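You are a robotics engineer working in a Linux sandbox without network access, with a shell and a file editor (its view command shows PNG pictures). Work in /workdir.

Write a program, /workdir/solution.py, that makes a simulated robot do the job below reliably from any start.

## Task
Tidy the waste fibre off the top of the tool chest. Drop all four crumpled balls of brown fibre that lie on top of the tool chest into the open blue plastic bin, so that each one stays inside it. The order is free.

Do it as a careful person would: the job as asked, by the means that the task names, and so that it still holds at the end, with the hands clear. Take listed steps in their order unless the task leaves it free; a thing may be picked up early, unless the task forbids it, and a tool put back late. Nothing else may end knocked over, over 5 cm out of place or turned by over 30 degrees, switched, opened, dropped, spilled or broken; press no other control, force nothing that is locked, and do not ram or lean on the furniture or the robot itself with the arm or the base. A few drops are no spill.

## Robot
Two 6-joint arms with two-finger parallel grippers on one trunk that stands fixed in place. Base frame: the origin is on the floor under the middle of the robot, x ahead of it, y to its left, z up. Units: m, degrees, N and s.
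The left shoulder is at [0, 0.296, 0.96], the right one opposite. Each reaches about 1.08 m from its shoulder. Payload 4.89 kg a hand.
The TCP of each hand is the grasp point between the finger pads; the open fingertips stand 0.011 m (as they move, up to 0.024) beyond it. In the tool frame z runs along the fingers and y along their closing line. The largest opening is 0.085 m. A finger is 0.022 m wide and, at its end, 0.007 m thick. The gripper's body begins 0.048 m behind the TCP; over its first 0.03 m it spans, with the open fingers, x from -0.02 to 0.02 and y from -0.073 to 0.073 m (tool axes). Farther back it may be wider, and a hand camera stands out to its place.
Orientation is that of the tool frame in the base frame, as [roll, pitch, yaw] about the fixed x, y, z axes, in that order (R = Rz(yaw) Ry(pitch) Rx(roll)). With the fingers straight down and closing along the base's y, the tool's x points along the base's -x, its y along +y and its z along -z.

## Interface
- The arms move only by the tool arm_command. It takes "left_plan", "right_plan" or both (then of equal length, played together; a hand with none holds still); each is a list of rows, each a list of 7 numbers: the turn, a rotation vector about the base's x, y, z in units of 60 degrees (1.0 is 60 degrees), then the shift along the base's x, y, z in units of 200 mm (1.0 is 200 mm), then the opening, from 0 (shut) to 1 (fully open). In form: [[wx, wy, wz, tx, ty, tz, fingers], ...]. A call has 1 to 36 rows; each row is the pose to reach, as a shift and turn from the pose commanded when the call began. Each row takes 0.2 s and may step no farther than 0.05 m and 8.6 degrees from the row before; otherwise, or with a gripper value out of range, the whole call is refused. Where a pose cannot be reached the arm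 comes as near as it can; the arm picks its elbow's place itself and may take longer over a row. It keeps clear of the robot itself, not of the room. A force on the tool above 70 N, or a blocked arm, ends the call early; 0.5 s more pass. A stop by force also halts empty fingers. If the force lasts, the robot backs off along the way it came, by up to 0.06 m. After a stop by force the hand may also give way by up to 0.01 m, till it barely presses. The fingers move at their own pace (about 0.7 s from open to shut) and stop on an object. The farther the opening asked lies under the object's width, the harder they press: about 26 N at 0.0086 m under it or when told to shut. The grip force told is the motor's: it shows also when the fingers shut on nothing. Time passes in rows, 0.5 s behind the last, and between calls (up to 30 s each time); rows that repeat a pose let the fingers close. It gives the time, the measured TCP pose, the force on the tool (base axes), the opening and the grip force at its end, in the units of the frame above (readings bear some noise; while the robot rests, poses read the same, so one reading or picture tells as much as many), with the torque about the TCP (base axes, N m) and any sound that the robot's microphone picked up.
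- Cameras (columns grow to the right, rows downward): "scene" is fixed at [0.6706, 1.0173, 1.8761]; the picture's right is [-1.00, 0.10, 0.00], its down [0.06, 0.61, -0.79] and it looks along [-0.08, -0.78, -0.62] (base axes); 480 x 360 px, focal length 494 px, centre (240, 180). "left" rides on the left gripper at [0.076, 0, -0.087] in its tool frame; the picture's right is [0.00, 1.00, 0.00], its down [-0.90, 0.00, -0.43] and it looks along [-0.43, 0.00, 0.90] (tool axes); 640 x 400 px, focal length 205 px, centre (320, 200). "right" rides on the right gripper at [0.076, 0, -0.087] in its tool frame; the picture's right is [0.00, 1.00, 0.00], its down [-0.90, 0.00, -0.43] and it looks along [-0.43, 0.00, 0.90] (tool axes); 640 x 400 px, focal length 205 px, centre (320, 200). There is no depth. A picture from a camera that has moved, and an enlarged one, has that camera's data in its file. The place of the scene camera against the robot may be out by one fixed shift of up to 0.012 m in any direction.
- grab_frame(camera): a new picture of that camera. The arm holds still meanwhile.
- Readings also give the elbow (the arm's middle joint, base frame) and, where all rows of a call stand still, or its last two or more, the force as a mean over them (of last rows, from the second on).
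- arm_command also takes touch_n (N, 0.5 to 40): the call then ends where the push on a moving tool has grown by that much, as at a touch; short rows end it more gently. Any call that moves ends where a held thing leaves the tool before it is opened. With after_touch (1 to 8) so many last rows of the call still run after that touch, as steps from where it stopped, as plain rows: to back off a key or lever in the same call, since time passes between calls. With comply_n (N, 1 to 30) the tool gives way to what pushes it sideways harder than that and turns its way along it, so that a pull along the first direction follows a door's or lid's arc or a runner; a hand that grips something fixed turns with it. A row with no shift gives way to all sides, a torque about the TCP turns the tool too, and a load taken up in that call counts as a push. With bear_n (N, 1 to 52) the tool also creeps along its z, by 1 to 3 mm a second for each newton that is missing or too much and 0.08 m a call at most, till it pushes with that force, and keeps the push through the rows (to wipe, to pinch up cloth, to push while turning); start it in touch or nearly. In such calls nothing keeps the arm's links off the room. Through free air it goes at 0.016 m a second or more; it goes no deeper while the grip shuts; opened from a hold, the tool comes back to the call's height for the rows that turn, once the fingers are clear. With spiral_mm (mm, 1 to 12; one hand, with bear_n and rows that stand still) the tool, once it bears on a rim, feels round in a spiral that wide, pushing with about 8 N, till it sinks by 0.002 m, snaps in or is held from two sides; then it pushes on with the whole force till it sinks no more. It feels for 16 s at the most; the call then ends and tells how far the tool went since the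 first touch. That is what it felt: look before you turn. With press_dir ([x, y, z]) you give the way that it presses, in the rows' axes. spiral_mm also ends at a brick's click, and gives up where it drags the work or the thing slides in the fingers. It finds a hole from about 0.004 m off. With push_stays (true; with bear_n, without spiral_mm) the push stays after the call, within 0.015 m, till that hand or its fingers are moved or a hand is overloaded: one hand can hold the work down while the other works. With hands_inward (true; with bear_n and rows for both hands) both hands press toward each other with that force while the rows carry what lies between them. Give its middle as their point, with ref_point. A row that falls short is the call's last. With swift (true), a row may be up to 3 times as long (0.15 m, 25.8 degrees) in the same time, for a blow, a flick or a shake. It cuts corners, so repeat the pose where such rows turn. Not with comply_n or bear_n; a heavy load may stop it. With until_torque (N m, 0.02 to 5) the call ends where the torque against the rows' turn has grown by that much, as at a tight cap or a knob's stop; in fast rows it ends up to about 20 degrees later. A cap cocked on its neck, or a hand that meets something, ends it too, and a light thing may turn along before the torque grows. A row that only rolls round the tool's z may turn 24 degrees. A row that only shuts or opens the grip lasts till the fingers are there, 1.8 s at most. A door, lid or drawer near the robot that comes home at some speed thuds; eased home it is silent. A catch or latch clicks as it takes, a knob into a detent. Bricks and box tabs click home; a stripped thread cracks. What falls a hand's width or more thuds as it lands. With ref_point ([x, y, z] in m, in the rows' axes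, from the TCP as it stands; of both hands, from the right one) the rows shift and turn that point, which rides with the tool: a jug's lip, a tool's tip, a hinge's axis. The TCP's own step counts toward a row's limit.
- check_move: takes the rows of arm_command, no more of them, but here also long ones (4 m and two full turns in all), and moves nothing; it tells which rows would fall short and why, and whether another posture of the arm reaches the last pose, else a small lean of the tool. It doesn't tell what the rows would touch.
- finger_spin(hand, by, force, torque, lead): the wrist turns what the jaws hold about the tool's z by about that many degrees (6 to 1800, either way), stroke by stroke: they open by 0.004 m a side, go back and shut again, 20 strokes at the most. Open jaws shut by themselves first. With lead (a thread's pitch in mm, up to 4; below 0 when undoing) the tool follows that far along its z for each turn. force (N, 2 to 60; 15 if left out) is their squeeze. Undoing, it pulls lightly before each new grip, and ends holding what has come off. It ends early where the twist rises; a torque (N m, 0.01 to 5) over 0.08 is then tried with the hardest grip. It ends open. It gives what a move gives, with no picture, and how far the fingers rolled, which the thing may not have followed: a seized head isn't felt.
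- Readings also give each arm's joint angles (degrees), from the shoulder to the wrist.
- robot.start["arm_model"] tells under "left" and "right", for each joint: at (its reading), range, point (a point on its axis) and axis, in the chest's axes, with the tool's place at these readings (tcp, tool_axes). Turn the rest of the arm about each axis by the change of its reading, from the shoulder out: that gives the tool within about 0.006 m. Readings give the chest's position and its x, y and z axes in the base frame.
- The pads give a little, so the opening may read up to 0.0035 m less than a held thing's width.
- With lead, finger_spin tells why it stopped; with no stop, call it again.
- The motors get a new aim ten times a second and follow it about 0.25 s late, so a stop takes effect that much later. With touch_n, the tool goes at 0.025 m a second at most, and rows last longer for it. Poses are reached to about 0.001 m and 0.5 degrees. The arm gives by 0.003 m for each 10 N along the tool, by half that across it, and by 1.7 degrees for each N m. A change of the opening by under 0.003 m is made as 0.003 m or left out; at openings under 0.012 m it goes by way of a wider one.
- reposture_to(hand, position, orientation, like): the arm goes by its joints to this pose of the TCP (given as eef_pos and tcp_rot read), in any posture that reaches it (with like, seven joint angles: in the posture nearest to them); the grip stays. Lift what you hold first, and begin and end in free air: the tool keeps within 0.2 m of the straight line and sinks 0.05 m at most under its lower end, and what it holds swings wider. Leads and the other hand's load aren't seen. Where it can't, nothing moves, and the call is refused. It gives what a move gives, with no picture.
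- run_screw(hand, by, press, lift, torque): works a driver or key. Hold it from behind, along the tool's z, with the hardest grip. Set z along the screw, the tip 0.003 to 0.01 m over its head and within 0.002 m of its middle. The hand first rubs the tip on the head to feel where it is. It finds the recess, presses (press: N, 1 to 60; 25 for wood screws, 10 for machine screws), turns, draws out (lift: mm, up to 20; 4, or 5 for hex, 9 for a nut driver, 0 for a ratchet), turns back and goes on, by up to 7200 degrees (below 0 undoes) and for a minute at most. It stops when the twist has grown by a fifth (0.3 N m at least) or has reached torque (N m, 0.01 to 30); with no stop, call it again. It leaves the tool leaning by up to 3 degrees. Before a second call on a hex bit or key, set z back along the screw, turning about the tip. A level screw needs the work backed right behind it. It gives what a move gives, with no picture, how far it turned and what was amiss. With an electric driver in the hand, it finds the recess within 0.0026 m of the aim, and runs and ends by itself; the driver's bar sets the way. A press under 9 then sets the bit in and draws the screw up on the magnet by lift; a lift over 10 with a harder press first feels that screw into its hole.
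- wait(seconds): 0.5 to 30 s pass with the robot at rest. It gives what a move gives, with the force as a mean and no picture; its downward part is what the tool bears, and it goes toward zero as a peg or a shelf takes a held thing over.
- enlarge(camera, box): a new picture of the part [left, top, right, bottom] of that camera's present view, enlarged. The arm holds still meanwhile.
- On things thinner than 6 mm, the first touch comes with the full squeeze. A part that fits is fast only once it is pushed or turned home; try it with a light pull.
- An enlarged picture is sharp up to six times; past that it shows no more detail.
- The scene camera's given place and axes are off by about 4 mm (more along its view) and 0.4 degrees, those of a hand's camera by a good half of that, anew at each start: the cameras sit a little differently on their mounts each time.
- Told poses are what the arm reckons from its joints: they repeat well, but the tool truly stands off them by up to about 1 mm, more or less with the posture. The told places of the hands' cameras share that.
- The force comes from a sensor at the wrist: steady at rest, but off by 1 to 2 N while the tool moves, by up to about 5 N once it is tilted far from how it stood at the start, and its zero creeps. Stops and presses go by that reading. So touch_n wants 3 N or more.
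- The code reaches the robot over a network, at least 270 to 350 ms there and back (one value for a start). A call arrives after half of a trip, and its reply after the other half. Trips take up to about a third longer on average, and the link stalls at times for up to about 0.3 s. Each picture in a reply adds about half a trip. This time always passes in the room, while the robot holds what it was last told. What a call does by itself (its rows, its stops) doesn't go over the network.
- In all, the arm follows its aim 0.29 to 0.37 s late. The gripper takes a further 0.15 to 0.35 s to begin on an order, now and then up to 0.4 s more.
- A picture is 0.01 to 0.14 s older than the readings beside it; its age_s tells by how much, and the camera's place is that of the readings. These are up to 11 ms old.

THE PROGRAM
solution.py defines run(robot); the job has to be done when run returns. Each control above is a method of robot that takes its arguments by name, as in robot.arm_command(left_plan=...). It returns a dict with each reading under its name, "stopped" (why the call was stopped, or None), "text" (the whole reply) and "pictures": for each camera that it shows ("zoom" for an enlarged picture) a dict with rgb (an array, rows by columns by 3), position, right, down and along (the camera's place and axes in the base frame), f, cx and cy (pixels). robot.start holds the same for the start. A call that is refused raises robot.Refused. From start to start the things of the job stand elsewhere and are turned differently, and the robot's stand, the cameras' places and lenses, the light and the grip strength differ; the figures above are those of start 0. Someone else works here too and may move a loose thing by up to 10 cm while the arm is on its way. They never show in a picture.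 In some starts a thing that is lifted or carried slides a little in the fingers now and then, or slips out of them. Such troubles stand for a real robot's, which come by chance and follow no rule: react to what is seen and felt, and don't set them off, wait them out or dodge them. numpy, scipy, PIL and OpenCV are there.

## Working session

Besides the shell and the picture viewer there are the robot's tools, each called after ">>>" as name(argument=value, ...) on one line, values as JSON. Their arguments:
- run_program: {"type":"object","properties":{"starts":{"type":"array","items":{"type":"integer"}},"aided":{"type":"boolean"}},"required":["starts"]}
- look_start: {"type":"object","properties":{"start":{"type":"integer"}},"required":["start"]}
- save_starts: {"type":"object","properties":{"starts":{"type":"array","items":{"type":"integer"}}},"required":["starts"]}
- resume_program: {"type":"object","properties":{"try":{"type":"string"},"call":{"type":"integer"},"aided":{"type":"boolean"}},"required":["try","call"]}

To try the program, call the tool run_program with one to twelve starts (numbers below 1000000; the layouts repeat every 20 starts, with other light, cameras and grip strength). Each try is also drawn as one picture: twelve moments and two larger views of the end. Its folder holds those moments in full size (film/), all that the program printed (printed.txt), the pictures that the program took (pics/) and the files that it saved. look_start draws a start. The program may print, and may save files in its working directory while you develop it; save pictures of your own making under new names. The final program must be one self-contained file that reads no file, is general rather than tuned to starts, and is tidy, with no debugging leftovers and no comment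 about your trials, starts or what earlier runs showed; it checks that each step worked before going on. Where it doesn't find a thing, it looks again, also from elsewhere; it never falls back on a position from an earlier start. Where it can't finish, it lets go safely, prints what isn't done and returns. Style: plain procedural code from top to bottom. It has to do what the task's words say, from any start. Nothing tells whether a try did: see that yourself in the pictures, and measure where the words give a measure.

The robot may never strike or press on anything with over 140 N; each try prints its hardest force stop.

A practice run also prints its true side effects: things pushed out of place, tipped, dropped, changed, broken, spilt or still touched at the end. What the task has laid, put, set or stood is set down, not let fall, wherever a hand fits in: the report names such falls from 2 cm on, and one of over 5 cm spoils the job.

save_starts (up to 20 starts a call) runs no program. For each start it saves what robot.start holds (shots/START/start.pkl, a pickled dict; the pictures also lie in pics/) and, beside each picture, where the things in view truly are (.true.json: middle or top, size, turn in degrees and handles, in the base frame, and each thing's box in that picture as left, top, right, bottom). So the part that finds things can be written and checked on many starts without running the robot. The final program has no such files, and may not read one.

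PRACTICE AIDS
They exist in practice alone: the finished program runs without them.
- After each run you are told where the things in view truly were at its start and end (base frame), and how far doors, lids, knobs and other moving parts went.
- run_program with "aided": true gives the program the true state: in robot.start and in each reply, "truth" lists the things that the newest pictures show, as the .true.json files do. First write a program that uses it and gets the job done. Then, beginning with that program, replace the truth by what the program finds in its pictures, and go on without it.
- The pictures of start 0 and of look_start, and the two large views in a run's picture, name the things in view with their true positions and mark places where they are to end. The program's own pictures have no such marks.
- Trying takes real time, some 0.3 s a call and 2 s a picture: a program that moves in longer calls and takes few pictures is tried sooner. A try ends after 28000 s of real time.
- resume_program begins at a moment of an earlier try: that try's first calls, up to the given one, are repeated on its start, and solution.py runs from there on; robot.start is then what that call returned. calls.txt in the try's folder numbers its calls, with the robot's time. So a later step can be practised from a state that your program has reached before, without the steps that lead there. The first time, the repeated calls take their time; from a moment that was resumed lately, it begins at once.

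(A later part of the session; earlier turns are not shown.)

View /workdir/runs/006_start0/film.png

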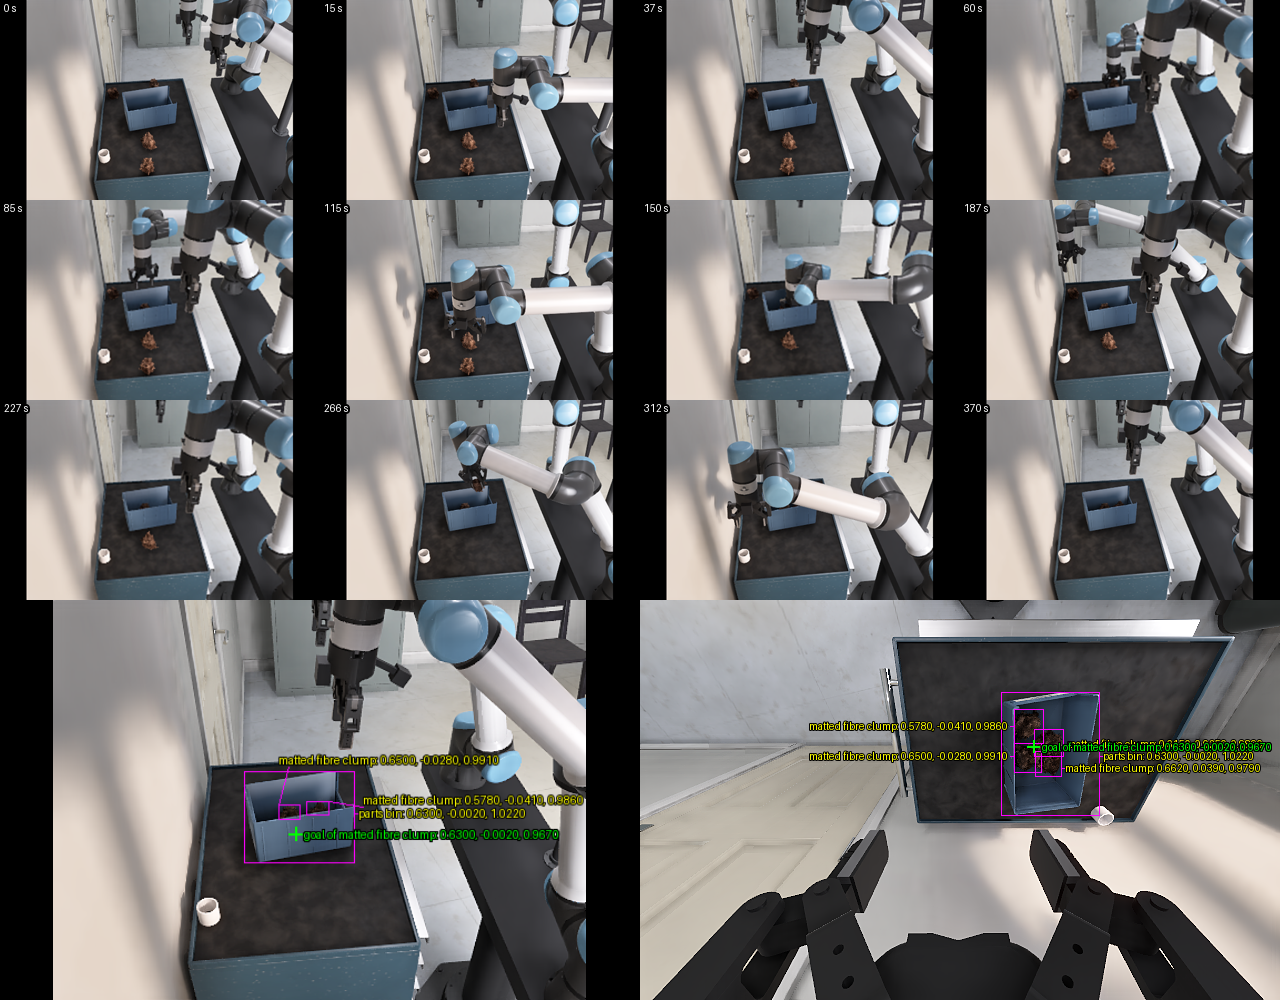

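```bash
cd /workdir && wc -l dev/main.py dev/tail.py && sed -n 1,420p dev/main.py
```

```text
  925 dev/main.py
   62 dev/tail.py
  987 total
"""Drop the four fibre balls from the top of the tool chest into the blue bin.

The pictures are laid onto a map of the chest's top, where the balls (brown), the bin (blue) and
the pipe offcut (white) are found. For each ball a hand and an attitude are chosen that keep clear
of everything else. The hand looks again at each stage of its way, as things may have been moved.

A pose is six numbers: the TCP (m), the tool's tilt from straight down as a turn about the base's
x and y, and its yaw (degrees).
"""
import functools
import itertools

import cv2
import numpy as np
from scipy.spatial.transform import Rotation

HANDS = ("left", "right")
SIDE = {"left": 1.0, "right": -1.0}
BALLS = 4
ROUNDS = 16

# Sizes of the things (m).
BALL_RADIUS = 0.025
BALL_AREA = 0.0031
BIN_HALF = np.array([0.075, 0.1175])
BIN_HEIGHT, BIN_LOW_END, BIN_WALL, BIN_LEDGE = 0.125, 0.07, 0.005, 0.016
PIPE_RADIUS, PIPE_HEIGHT = 0.02, 0.04
LIP_HALF, LIP_HEIGHT = 0.005, 0.012
WALL_GAP = 0.03

# The arm and the hand (m).
UPPER_ARM, FOREARM, SHOULDER_OFFSET, WRIST_LINK, TOOL_LENGTH = 0.425, 0.392, 0.134, 0.1, 0.242
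FULL_STRETCH = 0.805
OPEN = 0.085
GRASP_HEIGHT = 0.028
CARRY_HEIGHT = BIN_HEIGHT + 0.07
AMPLE_ROOM = 0.02
TOUCH = 6.0
CAMERA = (0.076, 0, -0.087)
DOWN = Rotation.from_euler("y", 180, degrees=True)

# Where the hands look over the whole top, and where one waits while the other works.
SURVEY = {"left": (0.56, 0.23, 1.40, 0, -6, 0), "right": (0.56, -0.19, 1.40, 0, -6, 0)}
ASIDE = {"left": (0.54, 0.42, 1.40, 0, -6, 0), "right": (0.54, -0.38, 1.40, 0, -6, 0)}

# The map: rows run along the base's x, columns along its y.
CELL = 0.002
CORNER = np.array([0.25, -0.65])
GRID = CORNER + CELL * np.stack(np.mgrid[:500, :676], axis=-1).astype(np.float32)


# ---------------------------------------------------------------- geometry

def rotation(pose):
    """The tool's rotation for one pose or an array of poses."""
    pose = np.asarray(pose, float)
    tilt = Rotation.from_rotvec(pose[..., 3:6] * [1, 1, 0], degrees=True)
    yaw = Rotation.from_rotvec(pose[..., 3:6] * [0, 0, 1], degrees=True)
    return tilt * yaw * DOWN


def measured_pose(world, hand):
    """The pose as read; the last joint tells which way round the yaw is wound."""
    reading = world["reading"]
    turn = Rotation.from_euler("xyz", reading[hand + "_tcp_rot"], degrees=True) * DOWN.inv()
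    _, _, z, w = turn.as_quat()
    joints = reading[hand + "_joint angles"]
    wound = SIDE[hand] * (joints[6] - joints[0])
    yaw = wound + (np.degrees(2 * np.arctan2(z, w)) - wound + 180) % 360 - 180
    tilt = (turn * Rotation.from_euler("z", -yaw, degrees=True)).as_rotvec(degrees=True)
    return np.array([*reading[hand + "_eef_pos"], tilt[0], tilt[1], yaw])


def backed_off(pose, distance):
    """The pose drawn back along the fingers."""
    pose = np.array(pose, float)
    pose[..., :3] -= np.asarray(distance)[..., None] * rotation(pose).apply([0, 0, 1])
    return pose


def overhead(world, pose):
    """The pose drawn back along the fingers up to the carrying height."""
    pose = np.asarray(pose, float)
    rise = world["z"] + CARRY_HEIGHT - pose[..., 2]
    return backed_off(pose, rise / -rotation(pose).apply([0, 0, 1])[..., 2])


def at_height(pose, z):
    pose = np.array(pose, float)
    pose[..., 2] = z
    return pose


def solve_arm(world, hand, poses):
    """Whether each pose is within reach, and the arm's links there as (start, end, radius)."""
    poses = np.atleast_2d(poses)
    axes = rotation(poses).as_matrix()
    base = world["base"][hand]
    wrist = poses[:, :3] - TOOL_LENGTH * axes[:, :, 2]
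    dx, dy, _ = (wrist - base).T
    heading = np.arctan2(dy, dx) + SIDE[hand] * np.arcsin(SHOULDER_OFFSET / np.hypot(dx, dy))
    across = np.column_stack([-np.sin(heading), np.cos(heading), np.zeros(len(poses))])
    outward = SIDE[hand] * across
    link = np.cross(axes[:, :, 2], across)
    link /= np.linalg.norm(link, axis=1, keepdims=True)
    knuckle = wrist - WRIST_LINK * link
    forearm_end = knuckle + SHOULDER_OFFSET * outward
    stretch = np.linalg.norm(forearm_end - base, axis=1, keepdims=True)
    line = (forearm_end - base) / stretch
    along = np.minimum((stretch ** 2 + UPPER_ARM ** 2 - FOREARM ** 2) / (2 * stretch), UPPER_ARM)
    elbow = base + along * line + np.sqrt(UPPER_ARM ** 2 - along ** 2) * np.cross(line, across)
    roll = np.degrees(np.arctan2((axes[:, :, 1] * link).sum(1), -(axes[:, :, 0] * link).sum(1)))
    wound = poses[:, 5] - np.degrees(heading)
    roll = wound + (-roll - wound + 180) % 360 - 180
    reached = (stretch[:, 0] < FULL_STRETCH) & (np.abs(roll) < 168)
    inset = -SHOULDER_OFFSET * outward
    links = [(wrist + 0.09 * axes[:, :, 2], wrist - 0.03 * axes[:, :, 2], 0.044),
             (wrist, knuckle - 0.03 * link, 0.046),
             (knuckle - 0.03 * outward, forearm_end + 0.01 * outward, 0.05),
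             (forearm_end, elbow, 0.05),
             (elbow + 0.02 * outward, elbow + 1.2 * inset, 0.07),
             (elbow + inset, base + inset, 0.065)]
    return reached, links


@functools.cache
def block(xs, y_from, y_to, zs):
    """Points over a block in the tool frame whose range in y runs from y_from to y_to along z."""
    def steps(span):
        return np.linspace(0, 1, int(np.ceil(abs(span[1] - span[0]) / 0.014)) + 1)

    u, v, w = np.meshgrid(steps(xs), steps(max(y_from, y_to, key=np.ptp)), steps(zs))
    skin = (u % 1 == 0) | (v % 1 == 0) | (w % 1 == 0)
    u, v, w = u[skin], v[skin], w[skin]
    y = (1 - w) * np.interp(v, (0, 1), y_from) + w * np.interp(v, (0, 1), y_to)
    return np.column_stack([np.interp(u, (0, 1), xs), y, np.interp(w, (0, 1), zs)])


def fingertip(width):
    """How far the fingertips stand beyond the TCP at this opening."""
    return np.interp(width, (0, 0.042, 0.068, OPEN), (0.024, 0.022, 0.017, 0.011))


def hand_blocks(width):
    """The fingers, the palm, the body, the box on it, and the camera with its stalk."""
    half, tip = width / 2, fingertip(width)
    pad, knee = (half, half + 0.008), (half - 0.002, half + 0.032)
    finger = [block((-0.011, 0.011), pad, (half, half + 0.014), (tip, tip - 0.01)),
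              block((-0.011, 0.011), (half, half + 0.014), (half, half + 0.016), (tip - 0.01, tip - 0.04)),
              block((-0.014, 0.014), (half - 0.002, half + 0.016), knee, (tip - 0.038, tip - 0.048)),
              block((-0.02, 0.02), knee, (0.005, 0.068), (tip - 0.048, -0.097))]
    body = [block((-0.02, 0.02), (-0.02, 0.02), (-0.042, 0.042), (-0.048, -0.085)),
            block((-0.0375, 0.0375), (-0.032, 0.032), (-0.032, 0.032), (-0.1, -0.16)),
            block((-0.055, -0.03), (-0.017, 0.017), (-0.017, 0.017), (-0.084, -0.123)),
            block((0.0375, 0.065), (-0.006, 0.006), (-0.006, 0.006), (-0.102, -0.128)),
            block((0.064, 0.098), (-0.013, 0.013), (-0.013, 0.013), (-0.084, -0.117))]
    return finger + [part * [1, -1, 1] for part in finger] + body


def ball_points(radius):
    points = np.array([p for p in itertools.product((-1, 0, 1), repeat=3) if any(p)], float)
    return radius * points / np.linalg.norm(points, axis=1, keepdims=True)


def turned_axes(yaw):
    """The x and y axes turned by this yaw, as columns."""
    c, s = np.cos(np.radians(yaw)), np.sin(np.radians(yaw))
    return np.array([[c, -s], [s, c]])


def in_bin_frame(world, xy):
    """Coordinates across the bin and along it, away from its low end."""
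    return (xy - world["bin"][:2]) @ turned_axes(world["bin"][2])


def outside_bin(world, xy):
    """Distance from the bin's footprint, below zero within it."""
    return outside_box(in_bin_frame(world, xy), BIN_HALF)


def outside_top(world, xy):
    """Distance from the middle of the lip round the chest's top, below zero within it."""
    return outside_box((xy - world["middle"]) @ world["axes"], world["half"])


def outside_box(local, half):
    over = np.abs(local) - half
    return prism_distance(over[..., 0], over[..., 1])


def prism_distance(beside, above):
    """Signed distance to a solid, given the signed distances to two of its bounds."""
    return np.hypot(np.maximum(beside, 0), np.maximum(above, 0)) + np.minimum(np.maximum(beside, above), 0)


def wall_distance(world, points):
    return world["half"][0] + WALL_GAP - (points[..., :2] - world["middle"]) @ world["axes"][:, 0]


def clearance(world, points, balls=()):
    """Distance of each point from the wall, the chest, the bin, the pipe and the given balls.

    The chest is known best and can't be knocked over, so it counts as a little farther than it is.
    """
    xy, height = points[..., :2], points[..., 2] - world["z"]
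    distances = [wall_distance(world, points), 3 * height + 0.005,
                 prism_distance(-outside_top(world, xy) - LIP_HALF, height - LIP_HEIGHT) + 0.006,
                 prism_distance(outside_bin(world, xy), height - BIN_HEIGHT)]
    if world["pipe"] is not None:
        beside = np.linalg.norm(xy - world["pipe"][:2], axis=-1) - PIPE_RADIUS
        distances.append(prism_distance(beside, height - PIPE_HEIGHT))
    for ball in balls:
        centre = [*ball["xy"], world["z"] + BALL_RADIUS]
        distances.append(np.linalg.norm(points - centre, axis=-1) - BALL_RADIUS)
    return np.min(distances, axis=0)


def placed(poses, tool_points):
    """Points of the tool in the base frame, for each pose."""
    poses = np.atleast_2d(poses)
    return poses[:, None, :3] + tool_points @ rotation(poses).as_matrix().transpose(0, 2, 1)


def arm_room(world, hand, poses):
    """The least clearance of the wrist and the forearm over these poses."""
    return min(clearance(world, np.linspace(start, end, 10)).min() - radius - 0.005
               for start, end, radius in solve_arm(world, hand, poses)[1][:4])


def room(world, hand, poses, width, balls=()):
    """The least clearance of the hand and the arm over these poses."""
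    points = placed(poses, np.vstack(hand_blocks(width)))
    return min(clearance(world, points, balls).min(), arm_room(world, hand, poses))


# ---------------------------------------------------------------- seeing

def project(picture, points):
    """Pixel coordinates and depth of points in the base frame."""
    offset = points - np.asarray(picture["position"])
    depth = offset @ np.asarray(picture["along"])
    scale = picture["f"] / np.maximum(depth, 1e-3)
    u = picture["cx"] - 0.5 + scale * (offset @ np.asarray(picture["right"]))
    v = picture["cy"] - 0.5 + scale * (offset @ np.asarray(picture["down"]))
    return np.stack([u, v], axis=-1), depth


def robot_mask(world, camera, picture):
    """The pixels that the robot, and a ball that it holds, may cover."""
    mask = np.zeros(np.shape(picture["rgb"])[:2], np.uint8)
    for hand in HANDS:
        pose = measured_pose(world, hand)
        parts = hand_blocks(world["reading"][hand + "_grip_width"])
        if camera == hand:
            parts = parts[:-2]
        if world["holder"] == hand:
            parts.append(ball_points(0.045))
        parts = [pose[:3] + rotation(pose).apply(part) for part in parts]
        if camera != hand:
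            parts += [(np.linspace(start, end, 8) + ball_points(1.25 * radius)).reshape(-1, 3)
                      for start, end, radius in solve_arm(world, hand, pose)[1]]
        for part in parts:
            pixels, depth = project(picture, part)
            if np.count_nonzero(depth > 0.01) > 2:
                cv2.fillConvexPoly(mask, cv2.convexHull(pixels[depth > 0.01].astype(np.int32)), 1)
    return cv2.dilate(mask, disc(6)) > 0


def disc(radius):
    return cv2.getStructuringElement(cv2.MORPH_ELLIPSE, (2 * radius + 1, 2 * radius + 1))


def opened(mask, radius):
    return cv2.morphologyEx(mask.astype(np.uint8), cv2.MORPH_OPEN, disc(radius)) > 0


def closed(mask, radius):
    return cv2.morphologyEx(mask.astype(np.uint8), cv2.MORPH_CLOSE, disc(radius)) > 0


def blobs(mask, least_area):
    """The connected parts of a map as masks, the largest first."""
    _, labels, stats, _ = cv2.connectedComponentsWithStats(mask.astype(np.uint8))
    areas = stats[1:, cv2.CC_STAT_AREA] * CELL ** 2
    return [labels == i + 1 for i in np.argsort(-areas) if areas[i] >= least_area]


def colours(rgb):
    """Masks of brown and of blue, by ratios of the channels so that the brightness doesn't matter."""
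    red, green, blue = np.moveaxis(rgb, -1, 0)
    warm = (red - blue) / (red + blue + 12)
    ruddy = (red - green) / (red + green + 12)
    return (warm > 0.11) & (ruddy > 0.06), warm < -0.15


def make_view(world, camera, picture, z):
    """A picture laid onto the level plane at height z."""
    pixels, depth = project(picture, np.dstack([GRID, np.full(GRID.shape[:2], z, np.float32)]))
    pixels = np.clip(pixels, -10, 10000).astype(np.float32)
    rgb = cv2.GaussianBlur(np.asarray(picture["rgb"], np.float32), (0, 0), 0.8)
    rgb = cv2.remap(rgb, pixels, None, cv2.INTER_LINEAR, borderMode=cv2.BORDER_REPLICATE)
    free = (~robot_mask(world, camera, picture)).astype(np.uint8)
    seen = (cv2.remap(free, pixels, None, cv2.INTER_NEAREST) > 0) & (depth > 0.02)
    rgb = cv2.GaussianBlur(rgb, (0, 0), 0.8) * world["balance"].get(camera, 1.0)
    brown, blue = colours(rgb)
    return {"camera": camera, "eye": np.asarray(picture["position"], float), "z": z, "seen": seen,
            "rgb": rgb, "grey": rgb.mean(axis=2), "brown": brown, "blue": blue}


def lip_points(view):
    """The cells on thin blue lines, such as the lip round the chest's top."""
    red, _, blue = np.moveaxis(view["rgb"], -1, 0)
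    ridge = cv2.morphologyEx((blue - red) / (blue + red + 12), cv2.MORPH_TOPHAT, disc(8))
    return GRID[(ridge > 0.07) & view["seen"]]


def straight_edges(points):
    """The two strongest straight lines that lie far apart, across x and across y, and the strength of each."""
    edges, strength = np.zeros((2, 2)), np.zeros((2, 2))
    for axis in (0, 1):
        values = np.sort(points[:, axis])
        votes = np.searchsorted(values, values + 0.005) - np.searchsorted(values, values - 0.005)
        for side in (0, 1):
            peak = values[votes.argmax()]
            edges[axis, side], strength[axis, side] = values[np.abs(values - peak) < 0.009].mean(), votes.max()
            votes[np.abs(values - peak) < 0.38] = 0
    return np.sort(edges, axis=1), strength


def find_top(world, pictures):
    """Find the lip of the chest's top in the pictures of both hands; the parallax tells the top's height."""
    views = [make_view(world, hand, pictures[hand], world["z"]) for hand in HANDS]
    lips = [lip_points(view) for view in views]
    if min(len(lip) for lip in lips) < 500:
        return None
    axes = max((turned_axes(yaw) for yaw in np.arange(-15, 15.1, 0.5)),
               key=lambda axes: sum(straight_edges(lip @ axes)[1].sum() for lip in lips))
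    (left, left_strength), (right, right_strength) = (straight_edges(lip @ axes) for lip in lips)
    if np.abs(left - right)[0].max() > 0.02 or min(left_strength.min(), right_strength.min()) < 200:
        return None
    low, high = ((left + right) / 2).T
    world.update(axes=axes, middle=axes @ (low + high) / 2, half=(high - low) / 2)
    baseline = (views[0]["eye"] - views[1]["eye"])[:2] @ axes[:, 1]
    parallax = (right - left)[1].mean()
    return world["z"] + (views[0]["eye"][2] - world["z"]) * parallax / (baseline + parallax)


def white_balance(world, pictures):
    """Gains that make the mat on the top grey in each camera."""
    for camera, picture in pictures.items():
        world["balance"].pop(camera, None)
        view = make_view(world, camera, picture, world["z"])
        mat = view["seen"] & ~view["blue"] & (outside_top(world, GRID) < -0.03)
        if np.count_nonzero(mat) > 2000:
            colour = np.median(view["rgb"][mat], axis=0)
            world["balance"][camera] = (colour.mean() / colour).astype(np.float32)


def bin_faces(world, pose):
    """The floor and the four walls of the bin."""
    corners = pose[:2] + (BIN_HALF * [[-1, -1], [1, -1], [1, 1], [-1, 1]]) @ turned_axes(pose[2]).T
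    z = world["z"]
    faces = [np.column_stack([corners, [z] * 4])]
    for i, height in enumerate((BIN_LOW_END, BIN_HEIGHT, BIN_HEIGHT, BIN_HEIGHT)):
        a, b = corners[i], corners[(i + 1) % 4]
        faces.append(np.array([[*a, z], [*b, z], [*b, z + height], [*a, z + height]]))
    return faces


def pipe_faces(world, pose):
    angles = np.linspace(0, 2 * np.pi, 12, endpoint=False)
    ring = pose[:2] + PIPE_RADIUS * np.column_stack([np.cos(angles), np.sin(angles)])
    return [np.vstack([np.column_stack([ring, [world["z"] + h] * 12]) for h in (0, PIPE_HEIGHT)])]


def silhouette(view, faces):
    """The cells of a view that convex faces cover."""
    mask = np.zeros(GRID.shape[:2], np.uint8)
    eye = view["eye"]
    for face in faces:
        scale = (eye[2] - view["z"]) / np.maximum(eye[2] - face[:, 2:], 0.005)
        cells = (eye[:2] + (face[:, :2] - eye[:2]) * scale - CORNER) / CELL
        cv2.fillConvexPoly(mask, cv2.convexHull(np.round(16 * cells[:, ::-1]).astype(np.int32)), 1, shift=4)
    return mask


def fit_shape(world, views, evidence, faces, starts, turns):
    """The pose (x, y, yaw) whose silhouettes cover the most evidence, and that evidence in square metres."""
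    def score(pose):
        shape = faces(world, pose)
        masks = [silhouette(view, shape) for view in views]
        return CELL ** 2 * sum(cv2.mean(e, m)[0] * cv2.countNonZero(m) for e, m in zip(evidence, masks))

    def climb(pose, sizes):
        best = score(pose)
        for size in sizes:
            moves = [size * np.array([x, y, 0]) for x, y in itertools.product((-1, 0, 1), repeat=2) if x or y]
            moves += [np.array([0, 0, sign * 500 * size]) for sign in (-1, 1) if turns]
            improved = True
            while improved:
                improved = False
                for step in moves:
                    value = score(pose + step)
                    if value > best + 1e-6:
                        pose, best, improved = pose + step, value, True
        return pose, best

    starts = sorted((np.array(start, float) for start in starts), key=score, reverse=True)[:4]
    pose, _ = max((climb(start, (0.012, 0.005)) for start in starts), key=lambda fit: fit[1])
    ends = [pose, pose + [0, 0, 180]] if turns else [pose]
    return max((climb(end, (0.004, 0.002, 0.001)) for end in ends), key=lambda fit: fit[1])


def blob_middle(view, blob, z):
    """Where the ray through the middle of a blob passes height z."""
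    rays = np.column_stack([GRID[blob], np.full(np.count_nonzero(blob), view["z"])]) - view["eye"]
    ray = (rays / np.linalg.norm(rays, axis=1, keepdims=True) ** 4).sum(axis=0)
    return (view["eye"] + ray * (z - view["eye"][2]) / ray[2])[:2]
```

```bash
cd /workdir && sed -n 420,900p dev/main.py
```

```text
def detail(view):
    """How much each cell of a view is to be trusted: near and seen from above is best."""
    height = view["eye"][2] - view["z"]
    weight = height ** 2 / (((GRID - view["eye"][:2].astype(np.float32)) ** 2).sum(axis=2) + height ** 2) ** 1.5
    return (weight * (0.1 if view["camera"] == "scene" else 1.0)).astype(np.float32)


def find_bin(world, views):
    evidence, starts = [], []
    for view in views:
        blue = opened(closed(view["blue"], 2), 5) & view["seen"]
        plain = view["seen"] & ~view["blue"] & ~view["brown"]
        evidence.append((blue.astype(np.float32) - plain) * np.minimum(detail(view), 2.0))
        for blob in blobs(blue & (outside_top(world, GRID) < 0.1), 0.008)[:1]:
            middle = blob_middle(view, blob, world["z"] + BIN_HEIGHT / 2)
            starts += [(*middle, yaw) for yaw in range(0, 180, 15)]
    if not starts:
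        return
    if world["bin"] is not None:
        starts.append(world["bin"])
    pose, support = fit_shape(world, views, evidence, bin_faces, starts, turns=True)
    if support > 0.02 and outside_top(world, pose[:2]) < 0:
        world["bin"] = pose


def find_pipe(world, views):
    evidence, starts = [], []
    for view in views:
        eye = view["eye"]
        on_mat = eye[:2] + (GRID - eye[:2]) * (eye[2] - world["z"]) / (eye[2] - view["z"])
        over_mat = np.maximum(outside_top(world, on_mat), outside_top(world, GRID)) < -LIP_HALF - 0.008
        behind_bin = cv2.dilate(silhouette(view, bin_faces(world, world["bin"])), disc(4)) > 0
        known = view["seen"] & over_mat & ~behind_bin & ~closed(view["brown"], 5) & ~view["blue"]
        level = np.median(view["grey"][known]) if known.any() else 255
        bright = opened(closed(view["grey"] > min(2.3 * level, level + 80), 5), 3) & known
        evidence.append(bright.astype(np.float32) - 0.5 * (known & ~bright).astype(np.float32))
        starts += [(*blob_middle(view, blob, view["z"]), 0) for blob in blobs(bright, 0.0003)[:3]]
    if starts:
        pose, support = fit_shape(world, views, evidence, pipe_faces, starts, turns=False)
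        if support > 0.0005:
            world["pipe"] = pose


def find_balls(world, views):
    """Renew each cell of the map from the view that sees it best, then part the brown cells into balls."""
    best = np.zeros(GRID.shape[:2], np.float32)
    walls = bin_faces(world, world["bin"])[1:]
    for wall in walls:
        wall[:2, 2] += BALL_RADIUS
    for view in views:
        weight = detail(view) * view["seen"] * (silhouette(view, walls) == 0)
        better = weight > best
        world["brown"][better] = opened(closed(view["brown"], 2), 2)[better]
        world["eye"][better] = view["eye"]
        best = np.maximum(best, weight)
    brown = world["brown"] & (outside_top(world, GRID) < 0.02)
    within = outside_bin(world, GRID) < 0
    world["loose"] = part_into_balls(world, brown & ~within)
    world["binned"] = part_into_balls(world, brown & within)


def part_into_balls(world, brown):
    """The middle and the outline of each ball, as they would be seen from straight above."""
    balls = []
    for blob in blobs(opened(brown, 3), 0.0005):
        cells = GRID[blob].astype(float)
        rays = np.column_stack([cells, np.full(len(cells), world["z"] + BALL_RADIUS)]) - world["eye"][blob]
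        distance = np.linalg.norm(rays, axis=1)
        steepness = -rays[:, 2] / distance
        count = int(np.clip(steepness.sum() * CELL ** 2 / BALL_AREA + 0.45, 1, BALLS))
        cv2.setRNGSeed(0)
        labels = cv2.kmeans(cells.astype(np.float32), count, None, (cv2.TERM_CRITERIA_MAX_ITER, 20, 0), 4,
                            cv2.KMEANS_PP_CENTERS)[1].ravel()
        for own in (labels == i for i in range(count)):
            middle = np.average(cells[own], axis=0, weights=(steepness / distance ** 3)[own])
            slant = (rays[own, :2] / distance[own, None]).mean(axis=0)
            outline = cells[own] - middle
            outline -= np.outer(outline @ slant, slant) / (1 + steepness[own].mean())
            balls.append({"xy": middle, "spread": np.cov(outline.T), "area": steepness[own].sum() * CELL ** 2})
    return balls


def take_pictures(robot, cameras):
    return {camera: robot.grab_frame(camera=camera)["pictures"][camera] for camera in cameras}


def update(world, pictures):
    """Find the bin, the pipe and the balls; what is out of sight stays as it was last seen."""
    views = [make_view(world, camera, picture, world["z"] + BALL_RADIUS) for camera, picture in pictures.items()]
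    hand_views = [view for view in views if view["camera"] in HANDS]
    find_bin(world, hand_views)
    if world["bin"] is not None:
        find_pipe(world, hand_views)
        find_balls(world, views)


def look(robot, world, cameras=(*HANDS, "scene")):
    update(world, take_pictures(robot, cameras))


def nearest_ball(world, xy, within):
    near = [ball for ball in world["loose"] if np.linalg.norm(ball["xy"] - xy) < within]
    return min(near, key=lambda ball: np.linalg.norm(ball["xy"] - xy), default=None)


# ---------------------------------------------------------------- planning

def attitudes():
    """Tilts and yaws to choose from; the fingers may lean far away from the robot but little toward it."""
    tilts = [(0, 0)] + [(tilt * np.cos(way), tilt * np.sin(way))
                        for tilt in (8, 16, 24, 32, 40) for way in np.radians(np.arange(0, 360, 30))]
    return np.array([(*tilt, yaw) for tilt in tilts if tilt[1] < 20 for yaw in range(-195, 196, 15)], float)


def attitude_cost(world, hand, poses):
    """An upright hand that needn't turn far is best."""
    change = poses[:, -3:] - measured_pose(world, hand)[3:]
    tilt = np.hypot(poses[:, -3], poses[:, -2])
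    return 0.15 * tilt + 0.04 * np.hypot(change[:, 0], change[:, 1]) + 0.015 * np.abs(change[:, 2])


def with_position(position, turns):
    return np.column_stack([np.broadcast_to(position, turns.shape), turns])


def ball_width(ball, poses):
    """The ball's width along the line on which the fingers close, less the loose fibres."""
    line = rotation(poses).apply([0, 1, 0])[..., :2]
    width = 4 * np.sqrt(((line @ ball["spread"]) * line).sum(axis=-1) / (line ** 2).sum(axis=-1)) - 0.008
    return np.clip(width, 0.04, 0.066)


def grasp_room(world, grasp, ball):
    """The least clearance on the way in, and with the fingers shut on the ball."""
    others = [other for other in world["loose"] if other is not ball]
    way_in = backed_off(np.tile(grasp["pose"], (5, 1)), [0, 0.025, 0.055, 0.1, 0.16])
    return min(room(world, grasp["hand"], way_in, grasp["opening"], others),
               room(world, grasp["hand"], grasp["pose"], 0.045, others))


def plan_grasp(world, ball, hands=HANDS):
    """The hand, pose and opening that take this ball with the most room at the least cost, or None."""
    options = []
    for hand, opening, back in itertools.product(hands, (OPEN, 0.07), (0, 0.008)):
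        poses = with_position([*ball["xy"], world["z"] + GRASP_HEIGHT], attitudes())
        poses = backed_off(poses, np.full(len(poses), back))
        poses = poses[solve_arm(world, hand, poses)[0] & solve_arm(world, hand, overhead(world, poses))[0]]
        if not len(poses):
            continue
        width = ball_width(ball, poses)
        far = max(np.linalg.norm(xy - world["base"][hand][:2]) for xy in (ball["xy"], world["bin"][:2]))
        costs = (attitude_cost(world, hand, poses) + 250 * width + 500 * back + 100 * (OPEN - opening)
                 + 1000 * np.maximum(width + 0.024 - opening, 0) + 100 * max(far - 0.8, 0)
                 + 30 * np.linalg.norm(ball["xy"] - world["base"][hand][:2]))
        for failed in world["failed"]:
            if np.linalg.norm(failed[:2] - ball["xy"]) < 0.03:
                costs += 12 * np.exp(-(((poses[:, 3:] - failed[3:]) / [15, 15, 35]) ** 2).sum(axis=1))
        options += [{"hand": hand, "pose": pose, "opening": opening, "cost": cost} for pose, cost in zip(poses, costs)]
    best = None
    for grasp in sorted(options, key=lambda grasp: grasp["cost"]):
        if best and grasp["cost"] >= best["cost"]:
            break
        if room(world, grasp["hand"], grasp["pose"], grasp["opening"]) < (best["room"] if best else 0):
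            continue
        grasp["room"] = grasp_room(world, grasp, ball)
        grasp["cost"] += 40 * max(1 - grasp["room"] / AMPLE_ROOM, 0) ** 2
        if grasp["room"] > 0 and (not best or grasp["cost"] < best["cost"]):
            best = grasp
    return best


def plan_release(world, hand, opening):
    """The pose, as low in the bin as the hand fits and clear of the balls there, at which to let go, or None."""
    margin = 0.012
    inner = BIN_HALF - [BIN_WALL, (BIN_LEDGE + BIN_WALL) / 2]
    shift = np.array([0, (BIN_WALL - BIN_LEDGE) / 2])
    turns = attitudes()
    turns = turns[np.abs(turns[:, 2] - measured_pose(world, hand)[5]) < 140]
    tool = placed(with_position(0, turns), np.vstack(hand_blocks(opening))[::2]).astype(np.float32)
    flat = tool[..., :2] @ turned_axes(world["bin"][2]).astype(np.float32)
    binned = [in_bin_frame(world, ball["xy"]) - shift for ball in world["binned"]]
    options = []
    for spot in itertools.product((-0.026, 0, 0.026), np.linspace(-0.06, 0.06, 7)):
        spot = np.array(spot)
        over_wall = (np.abs(flat + spot.astype(np.float32)) > inner - margin).any(axis=2)
        floor = np.where(over_wall, BIN_HEIGHT, BIN_WALL)
        for other in binned:
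            over_ball = ((flat + (spot - other).astype(np.float32)) ** 2).sum(axis=2) < 0.032 ** 2
            floor = np.maximum(floor, over_ball * (2 * BALL_RADIUS))
        overlap = max([0] + [1 - np.linalg.norm(spot - other) / 0.06 for other in binned])
        height = (floor + margin - tool[..., 2]).max(axis=1)
        height = np.maximum(height, BIN_WALL + GRASP_HEIGHT + margin + 0.05 * np.sqrt(overlap))
        xy = world["bin"][:2] + turned_axes(world["bin"][2]) @ (spot + shift)
        poses = at_height(with_position([*xy, 0], turns), world["z"] + height)
        costs = (attitude_cost(world, hand, poses) + 200 * height + overlap * (20 - 200 * min(spot[1], 0))
                 - 20 * spot[1] - 20 * abs(spot[0]) + 5 * np.linalg.norm(xy - measured_pose(world, hand)[:2]))
        above = at_height(poses, world["z"] + CARRY_HEIGHT)
        fine = solve_arm(world, hand, poses)[0] & solve_arm(world, hand, above)[0]
        options += zip(costs[fine], poses[fine])
    for _, pose in sorted(options, key=lambda option: option[0]):
        points = placed(pose, np.vstack(hand_blocks(opening)))
        if min(wall_distance(world, points).min(), arm_room(world, hand, pose)) > margin:
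            return pose
    return None


def plan_look(world, xy):
    """A hand and a pose that have its camera look down on this place, or None."""
    hand = min(HANDS, key=lambda hand: np.linalg.norm(xy - world["base"][hand][:2]))
    poses = with_position([*xy, world["z"] + 0.34], attitudes())
    poses[:, :3] -= rotation(poses).apply(CAMERA)
    nadir = rotation(poses).inv().apply([0, 0, -1])
    fine = (-0.5 < nadir[:, 0]) & (nadir[:, 0] < 0.15) & solve_arm(world, hand, poses)[0]
    for pose in poses[fine][np.argsort(attitude_cost(world, hand, poses)[fine])]:
        if wall_distance(world, placed(pose, np.vstack(hand_blocks(OPEN)))).min() > 2 * AMPLE_ROOM:
            return hand, pose
    return None


# ---------------------------------------------------------------- moving

def command(robot, world, rows, **options):
    """Send rows, given for each hand without the opening; True if nothing stopped them."""
    plans = {hand + "_plan": [[*map(float, row), world["opening"][hand] / OPEN] for row in hand_rows]
             for hand, hand_rows in rows.items()}
    world["reading"] = robot.arm_command(**plans, **options)
    return not world["reading"]["stopped"]


def move(robot, world, goals, step=0.04, **options):
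    """Take the hands straight to their goals, starting and ending softly; True if they got there."""
    change = np.array([np.subtract(goal, measured_pose(world, hand)) for hand, goal in goals.items()])
    distance = np.linalg.norm(change[:, :3], axis=1).max()
    angle = (np.hypot(change[:, 3], change[:, 4]) + np.abs(change[:, 5])).max()
    length = max(distance / step, angle / 8, 0.1)
    for calls_left in range(int(np.ceil(length / 18)), 0, -1):
        count = int(np.ceil(1.5 * min(length, 18))) + 1
        share = np.linspace(0, 1, count + 1)[1:]
        share = share ** 2 * (3 - 2 * share) / calls_left
        rows = {}
        for hand, goal in goals.items():
            start = measured_pose(world, hand)
            poses = start + np.outer(share, goal - start)
            turns = (rotation(poses) * rotation(start).inv()).as_rotvec(degrees=True)
            rows[hand] = np.column_stack([turns / 60, (poses[:, :3] - start[:3]) / 0.2])
        if not command(robot, world, rows, **options):
            return False
    errors = np.array([np.subtract(goal, measured_pose(world, hand)) for hand, goal in goals.items()])
    return np.abs(errors[:, :3]).max() < 0.006 and np.abs(errors[:, 3:]).max() < 4


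def set_grip(robot, world, hand, opening):
    """Open or shut the fingers and return their width."""
    world["opening"][hand] = opening
    command(robot, world, {hand: np.zeros((3, 6))})
    return world["reading"][hand + "_grip_width"]


def travel(robot, world, hand, goal, step=0.04):
    """Move one hand above everything on the top; it turns only where it is well clear of the wall."""
    start = measured_pose(world, hand)
    way = [goal]
    if wall_distance(world, placed(np.linspace(start, goal, 12), np.vstack(hand_blocks(OPEN)))).min() < AMPLE_ROOM:
        way = [start.copy(), np.array(goal), goal]
        for pose in way[:2]:
            pose[0] -= max(0.15 - wall_distance(world, pose), 0)
    return all(move(robot, world, {hand: pose}, step) for pose in way)


def make_way(robot, world, hand):
    """Send the other hand aside, from where it still sees the top."""
    other, = set(HANDS) - {hand}
    return move(robot, world, {other: ASIDE[other]})


def withdraw(robot, world, hand):
    """Draw a hand back along its fingers, up to the carrying height."""
    pose = measured_pose(world, hand)
    if pose[2] < world["z"] + CARRY_HEIGHT - 0.01:
        return move(robot, world, {hand: overhead(world, pose)}, step=0.025)
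    return True


def go_home(robot, world):
    """Both hands open and up at the survey poses."""
    for hand in HANDS:
        if measured_pose(world, hand)[2] < SURVEY[hand][2] - 0.01:
            withdraw(robot, world, hand)
            world["opening"][hand] = OPEN
            travel(robot, world, hand, SURVEY[hand])
    return move(robot, world, SURVEY)


# ---------------------------------------------------------------- the steps of the job

def find_chest(robot, world):
    """Find the chest's top, from farther back or farther ahead if need be; True if it was found."""
    for shift in ((0, 0, 0), (-0.07, 0, 0.02), (0.05, 0, -0.03), (0, 0.05, 0), (0, -0.05, 0)):
        move(robot, world, {hand: np.add(SURVEY[hand], (*shift, 0, 0, 0)) for hand in HANDS})
        pictures = take_pictures(robot, (*HANDS, "scene"))
        for _ in range(2):
            height = find_top(world, pictures)
            if height is None:
                break
            world["z"] = height
        else:
            white_balance(world, pictures)
            return True
    return False


def survey(robot, world):
    """Look over the whole top afresh, and behind and into the bin if some of the balls aren't seen."""
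    go_home(robot, world)
    world["brown"][:] = False
    pictures = take_pictures(robot, (*HANDS, "scene"))
    find_top(world, pictures)
    update(world, pictures)
    places = [world["middle"] + world["axes"] @ (world["half"] * share)
              for share in ((0.6, 0.6), (0.6, -0.6), (0.6, 0), (-0.6, 0))]
    if world["bin"] is not None:
        places.insert(0, world["bin"][:2])
    for xy in places:
        if world["loose"] or len(world["binned"]) >= BALLS:
            break
        plan = plan_look(world, xy)
        if plan:
            hand, pose = plan
            make_way(robot, world, hand)
            travel(robot, world, hand, pose)
            look(robot, world)
            go_home(robot, world)


def feel_height(robot, world):
    """Touch a free place on the top lightly with the shut fingertips, to know its height exactly."""
    spots = GRID[::15, ::15].reshape(-1, 2)
    spots = spots[outside_top(world, spots) < -0.06]
    options = []
    for hand in HANDS:
        poses = with_position([0, 0, world["z"] + fingertip(0) + 0.03], np.zeros((len(spots), 3)))
        poses[:, :2] = spots
        gaps = clearance(world, placed(poses, np.vstack(hand_blocks(0))), world["loose"]).min(axis=1)
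        near = np.linalg.norm(spots - world["base"][hand][:2], axis=1)
        fine = (gaps > AMPLE_ROOM) & solve_arm(world, hand, overhead(world, poses))[0]
        options += [(cost, hand, pose) for cost, pose in zip((0.1 * near - gaps)[fine], poses[fine])]
    if not options:
        return False
    _, hand, pose = min(options, key=lambda option: option[0])
    world["opening"][hand] = 0.0
    if not (make_way(robot, world, hand) and travel(robot, world, hand, overhead(world, pose))):
        return False
    look(robot, world)
    felt = False
    if room(world, hand, pose, 0, world["loose"]) > AMPLE_ROOM / 2 and move(robot, world, {hand: pose}, touch_n=TOUCH):
        command(robot, world, {hand: np.outer(np.arange(1, 26), [0, 0, 0, 0, 0, -0.002 / 0.2])}, touch_n=TOUCH)
        height = measured_pose(world, hand)[2] - fingertip(0)
        felt = bool(world["reading"]["stopped"]) and abs(height - world["z"]) < 0.018
        if felt:
            world["z"] = height
    withdraw(robot, world, hand)
    return felt


def holds_ball(world, hand):
    return world["reading"][hand + "_grip_width"] > 0.012


def line_up(robot, world, grasp, ball):
    """Bring the open hand over the ball until a new look changes the plan no more; None if it can't."""
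    hand = grasp["hand"]
    for _ in range(4):
        world["opening"][hand] = grasp["opening"]
        if not travel(robot, world, hand, overhead(world, grasp["pose"])):
            world["failed"].append(grasp["pose"])
            return None
        look(robot, world)
        aim, ball = ball["xy"], nearest_ball(world, ball["xy"], 0.13)
        if ball is None:
            return None
        kept = dict(grasp, pose=grasp["pose"] + [*(ball["xy"] - aim), 0, 0, 0, 0])
        grasp = plan_grasp(world, ball, [hand])
        if grasp is None:
            return None
        same_way = np.abs(grasp["pose"] - kept["pose"])[3:].max() < 20
        if np.linalg.norm(ball["xy"] - aim) < 0.015 and same_way:
            return grasp, ball
    return grasp, ball


def reach_in(robot, world, grasp, ball):
    """Lower the fingers round the ball in two stages, looking after each; True if it lies between them."""
    hand = grasp["hand"]
    world["opening"][hand] = grasp["opening"]
    if not travel(robot, world, hand, overhead(world, grasp["pose"])):
        return False
    if not move(robot, world, {hand: backed_off(grasp["pose"], 0.065)}, step=0.02, touch_n=TOUCH):
        return False
    look(robot, world, HANDS)
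    aim, ball = ball["xy"], nearest_ball(world, ball["xy"], 0.015)
    if ball is None:
        return False
    grasp["pose"][:2] += ball["xy"] - aim
    if grasp_room(world, grasp, ball) < min(grasp["room"], 0.01) - 0.006:
        return False
    if not move(robot, world, {hand: backed_off(grasp["pose"], 0.055)}, step=0.02, touch_n=TOUCH):
        return False
    if not move(robot, world, {hand: grasp["pose"]}, step=0.008, touch_n=TOUCH):
        return False
    look(robot, world, [hand])
    return nearest_ball(world, ball["xy"], 0.015) is not None


def pick(robot, world, grasp, ball):
    """Take a ball and lift it to the carrying height; True if the hand holds it there."""
    hand = grasp["hand"]
    lined_up = make_way(robot, world, hand) and line_up(robot, world, grasp, ball)
    if not lined_up:
        return False
    grasp, ball = lined_up
    if reach_in(robot, world, grasp, ball) and 0.012 < set_grip(robot, world, hand, 0.0) < grasp["opening"] - 0.003:
        world["brown"][np.linalg.norm(GRID - ball["xy"], axis=2) < 0.045] = False
        world["holder"] = hand
        withdraw(robot, world, hand)
        return holds_ball(world, hand)
    world["failed"].append(grasp["pose"])
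    set_grip(robot, world, hand, grasp["opening"])
    return False


def drop(robot, world, hand):
    """Carry the ball to the bin, lower it in and let go; True if it was let go inside the bin."""
    other, = set(HANDS) - {hand}
    for _ in range(6):
        opening = min(world["reading"][hand + "_grip_width"] + 0.022, OPEN)
        pose = plan_release(world, hand, opening)
        if pose is None:
            return False
        above = at_height(pose, world["z"] + CARRY_HEIGHT)
        arrived = travel(robot, world, hand, above, step=0.03)
        if not holds_ball(world, hand):
            return False
        planned_for = world["bin"]
        look(robot, world)
        if not arrived or bin_shift(planned_for, world["bin"]) > 0.007:
            continue
        move(robot, world, {hand: pose}, step=0.01, touch_n=TOUCH)
        look(robot, world, [other])
        here = measured_pose(world, hand)
        inside = outside_bin(world, here[:2]) < -BALL_RADIUS and here[2] < max(pose[2] + 0.01, world["z"] + BIN_HEIGHT)
        if inside:
            set_grip(robot, world, hand, opening)
            world["holder"] = None
        move(robot, world, {hand: at_height(here, above[2])}, step=0.025)
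        if inside or not holds_ball(world, hand):
            return inside
    return False


def bin_shift(before, after):
    """How far the bin's ends have moved."""
    turn = (after[2] - before[2] + 90) % 180 - 90
    return np.linalg.norm(after[:2] - before[:2]) + np.radians(abs(turn)) * BIN_HALF[1]


def tidy(robot, world):
    """Do the job; returns what is left undone, or None."""
    if not find_chest(robot, world):
        return "the top of the tool chest was not found"
    survey(robot, world)
    if world["bin"] is None:
        return "the bin was not found"
    for _ in range(2):
        if feel_height(robot, world):
            break
        survey(robot, world)
    for _ in range(ROUNDS):
        survey(robot, world)
        plans = [(plan_grasp(world, ball), ball) for ball in world["loose"]]
        plans = [plan for plan in plans if plan[0]]
```

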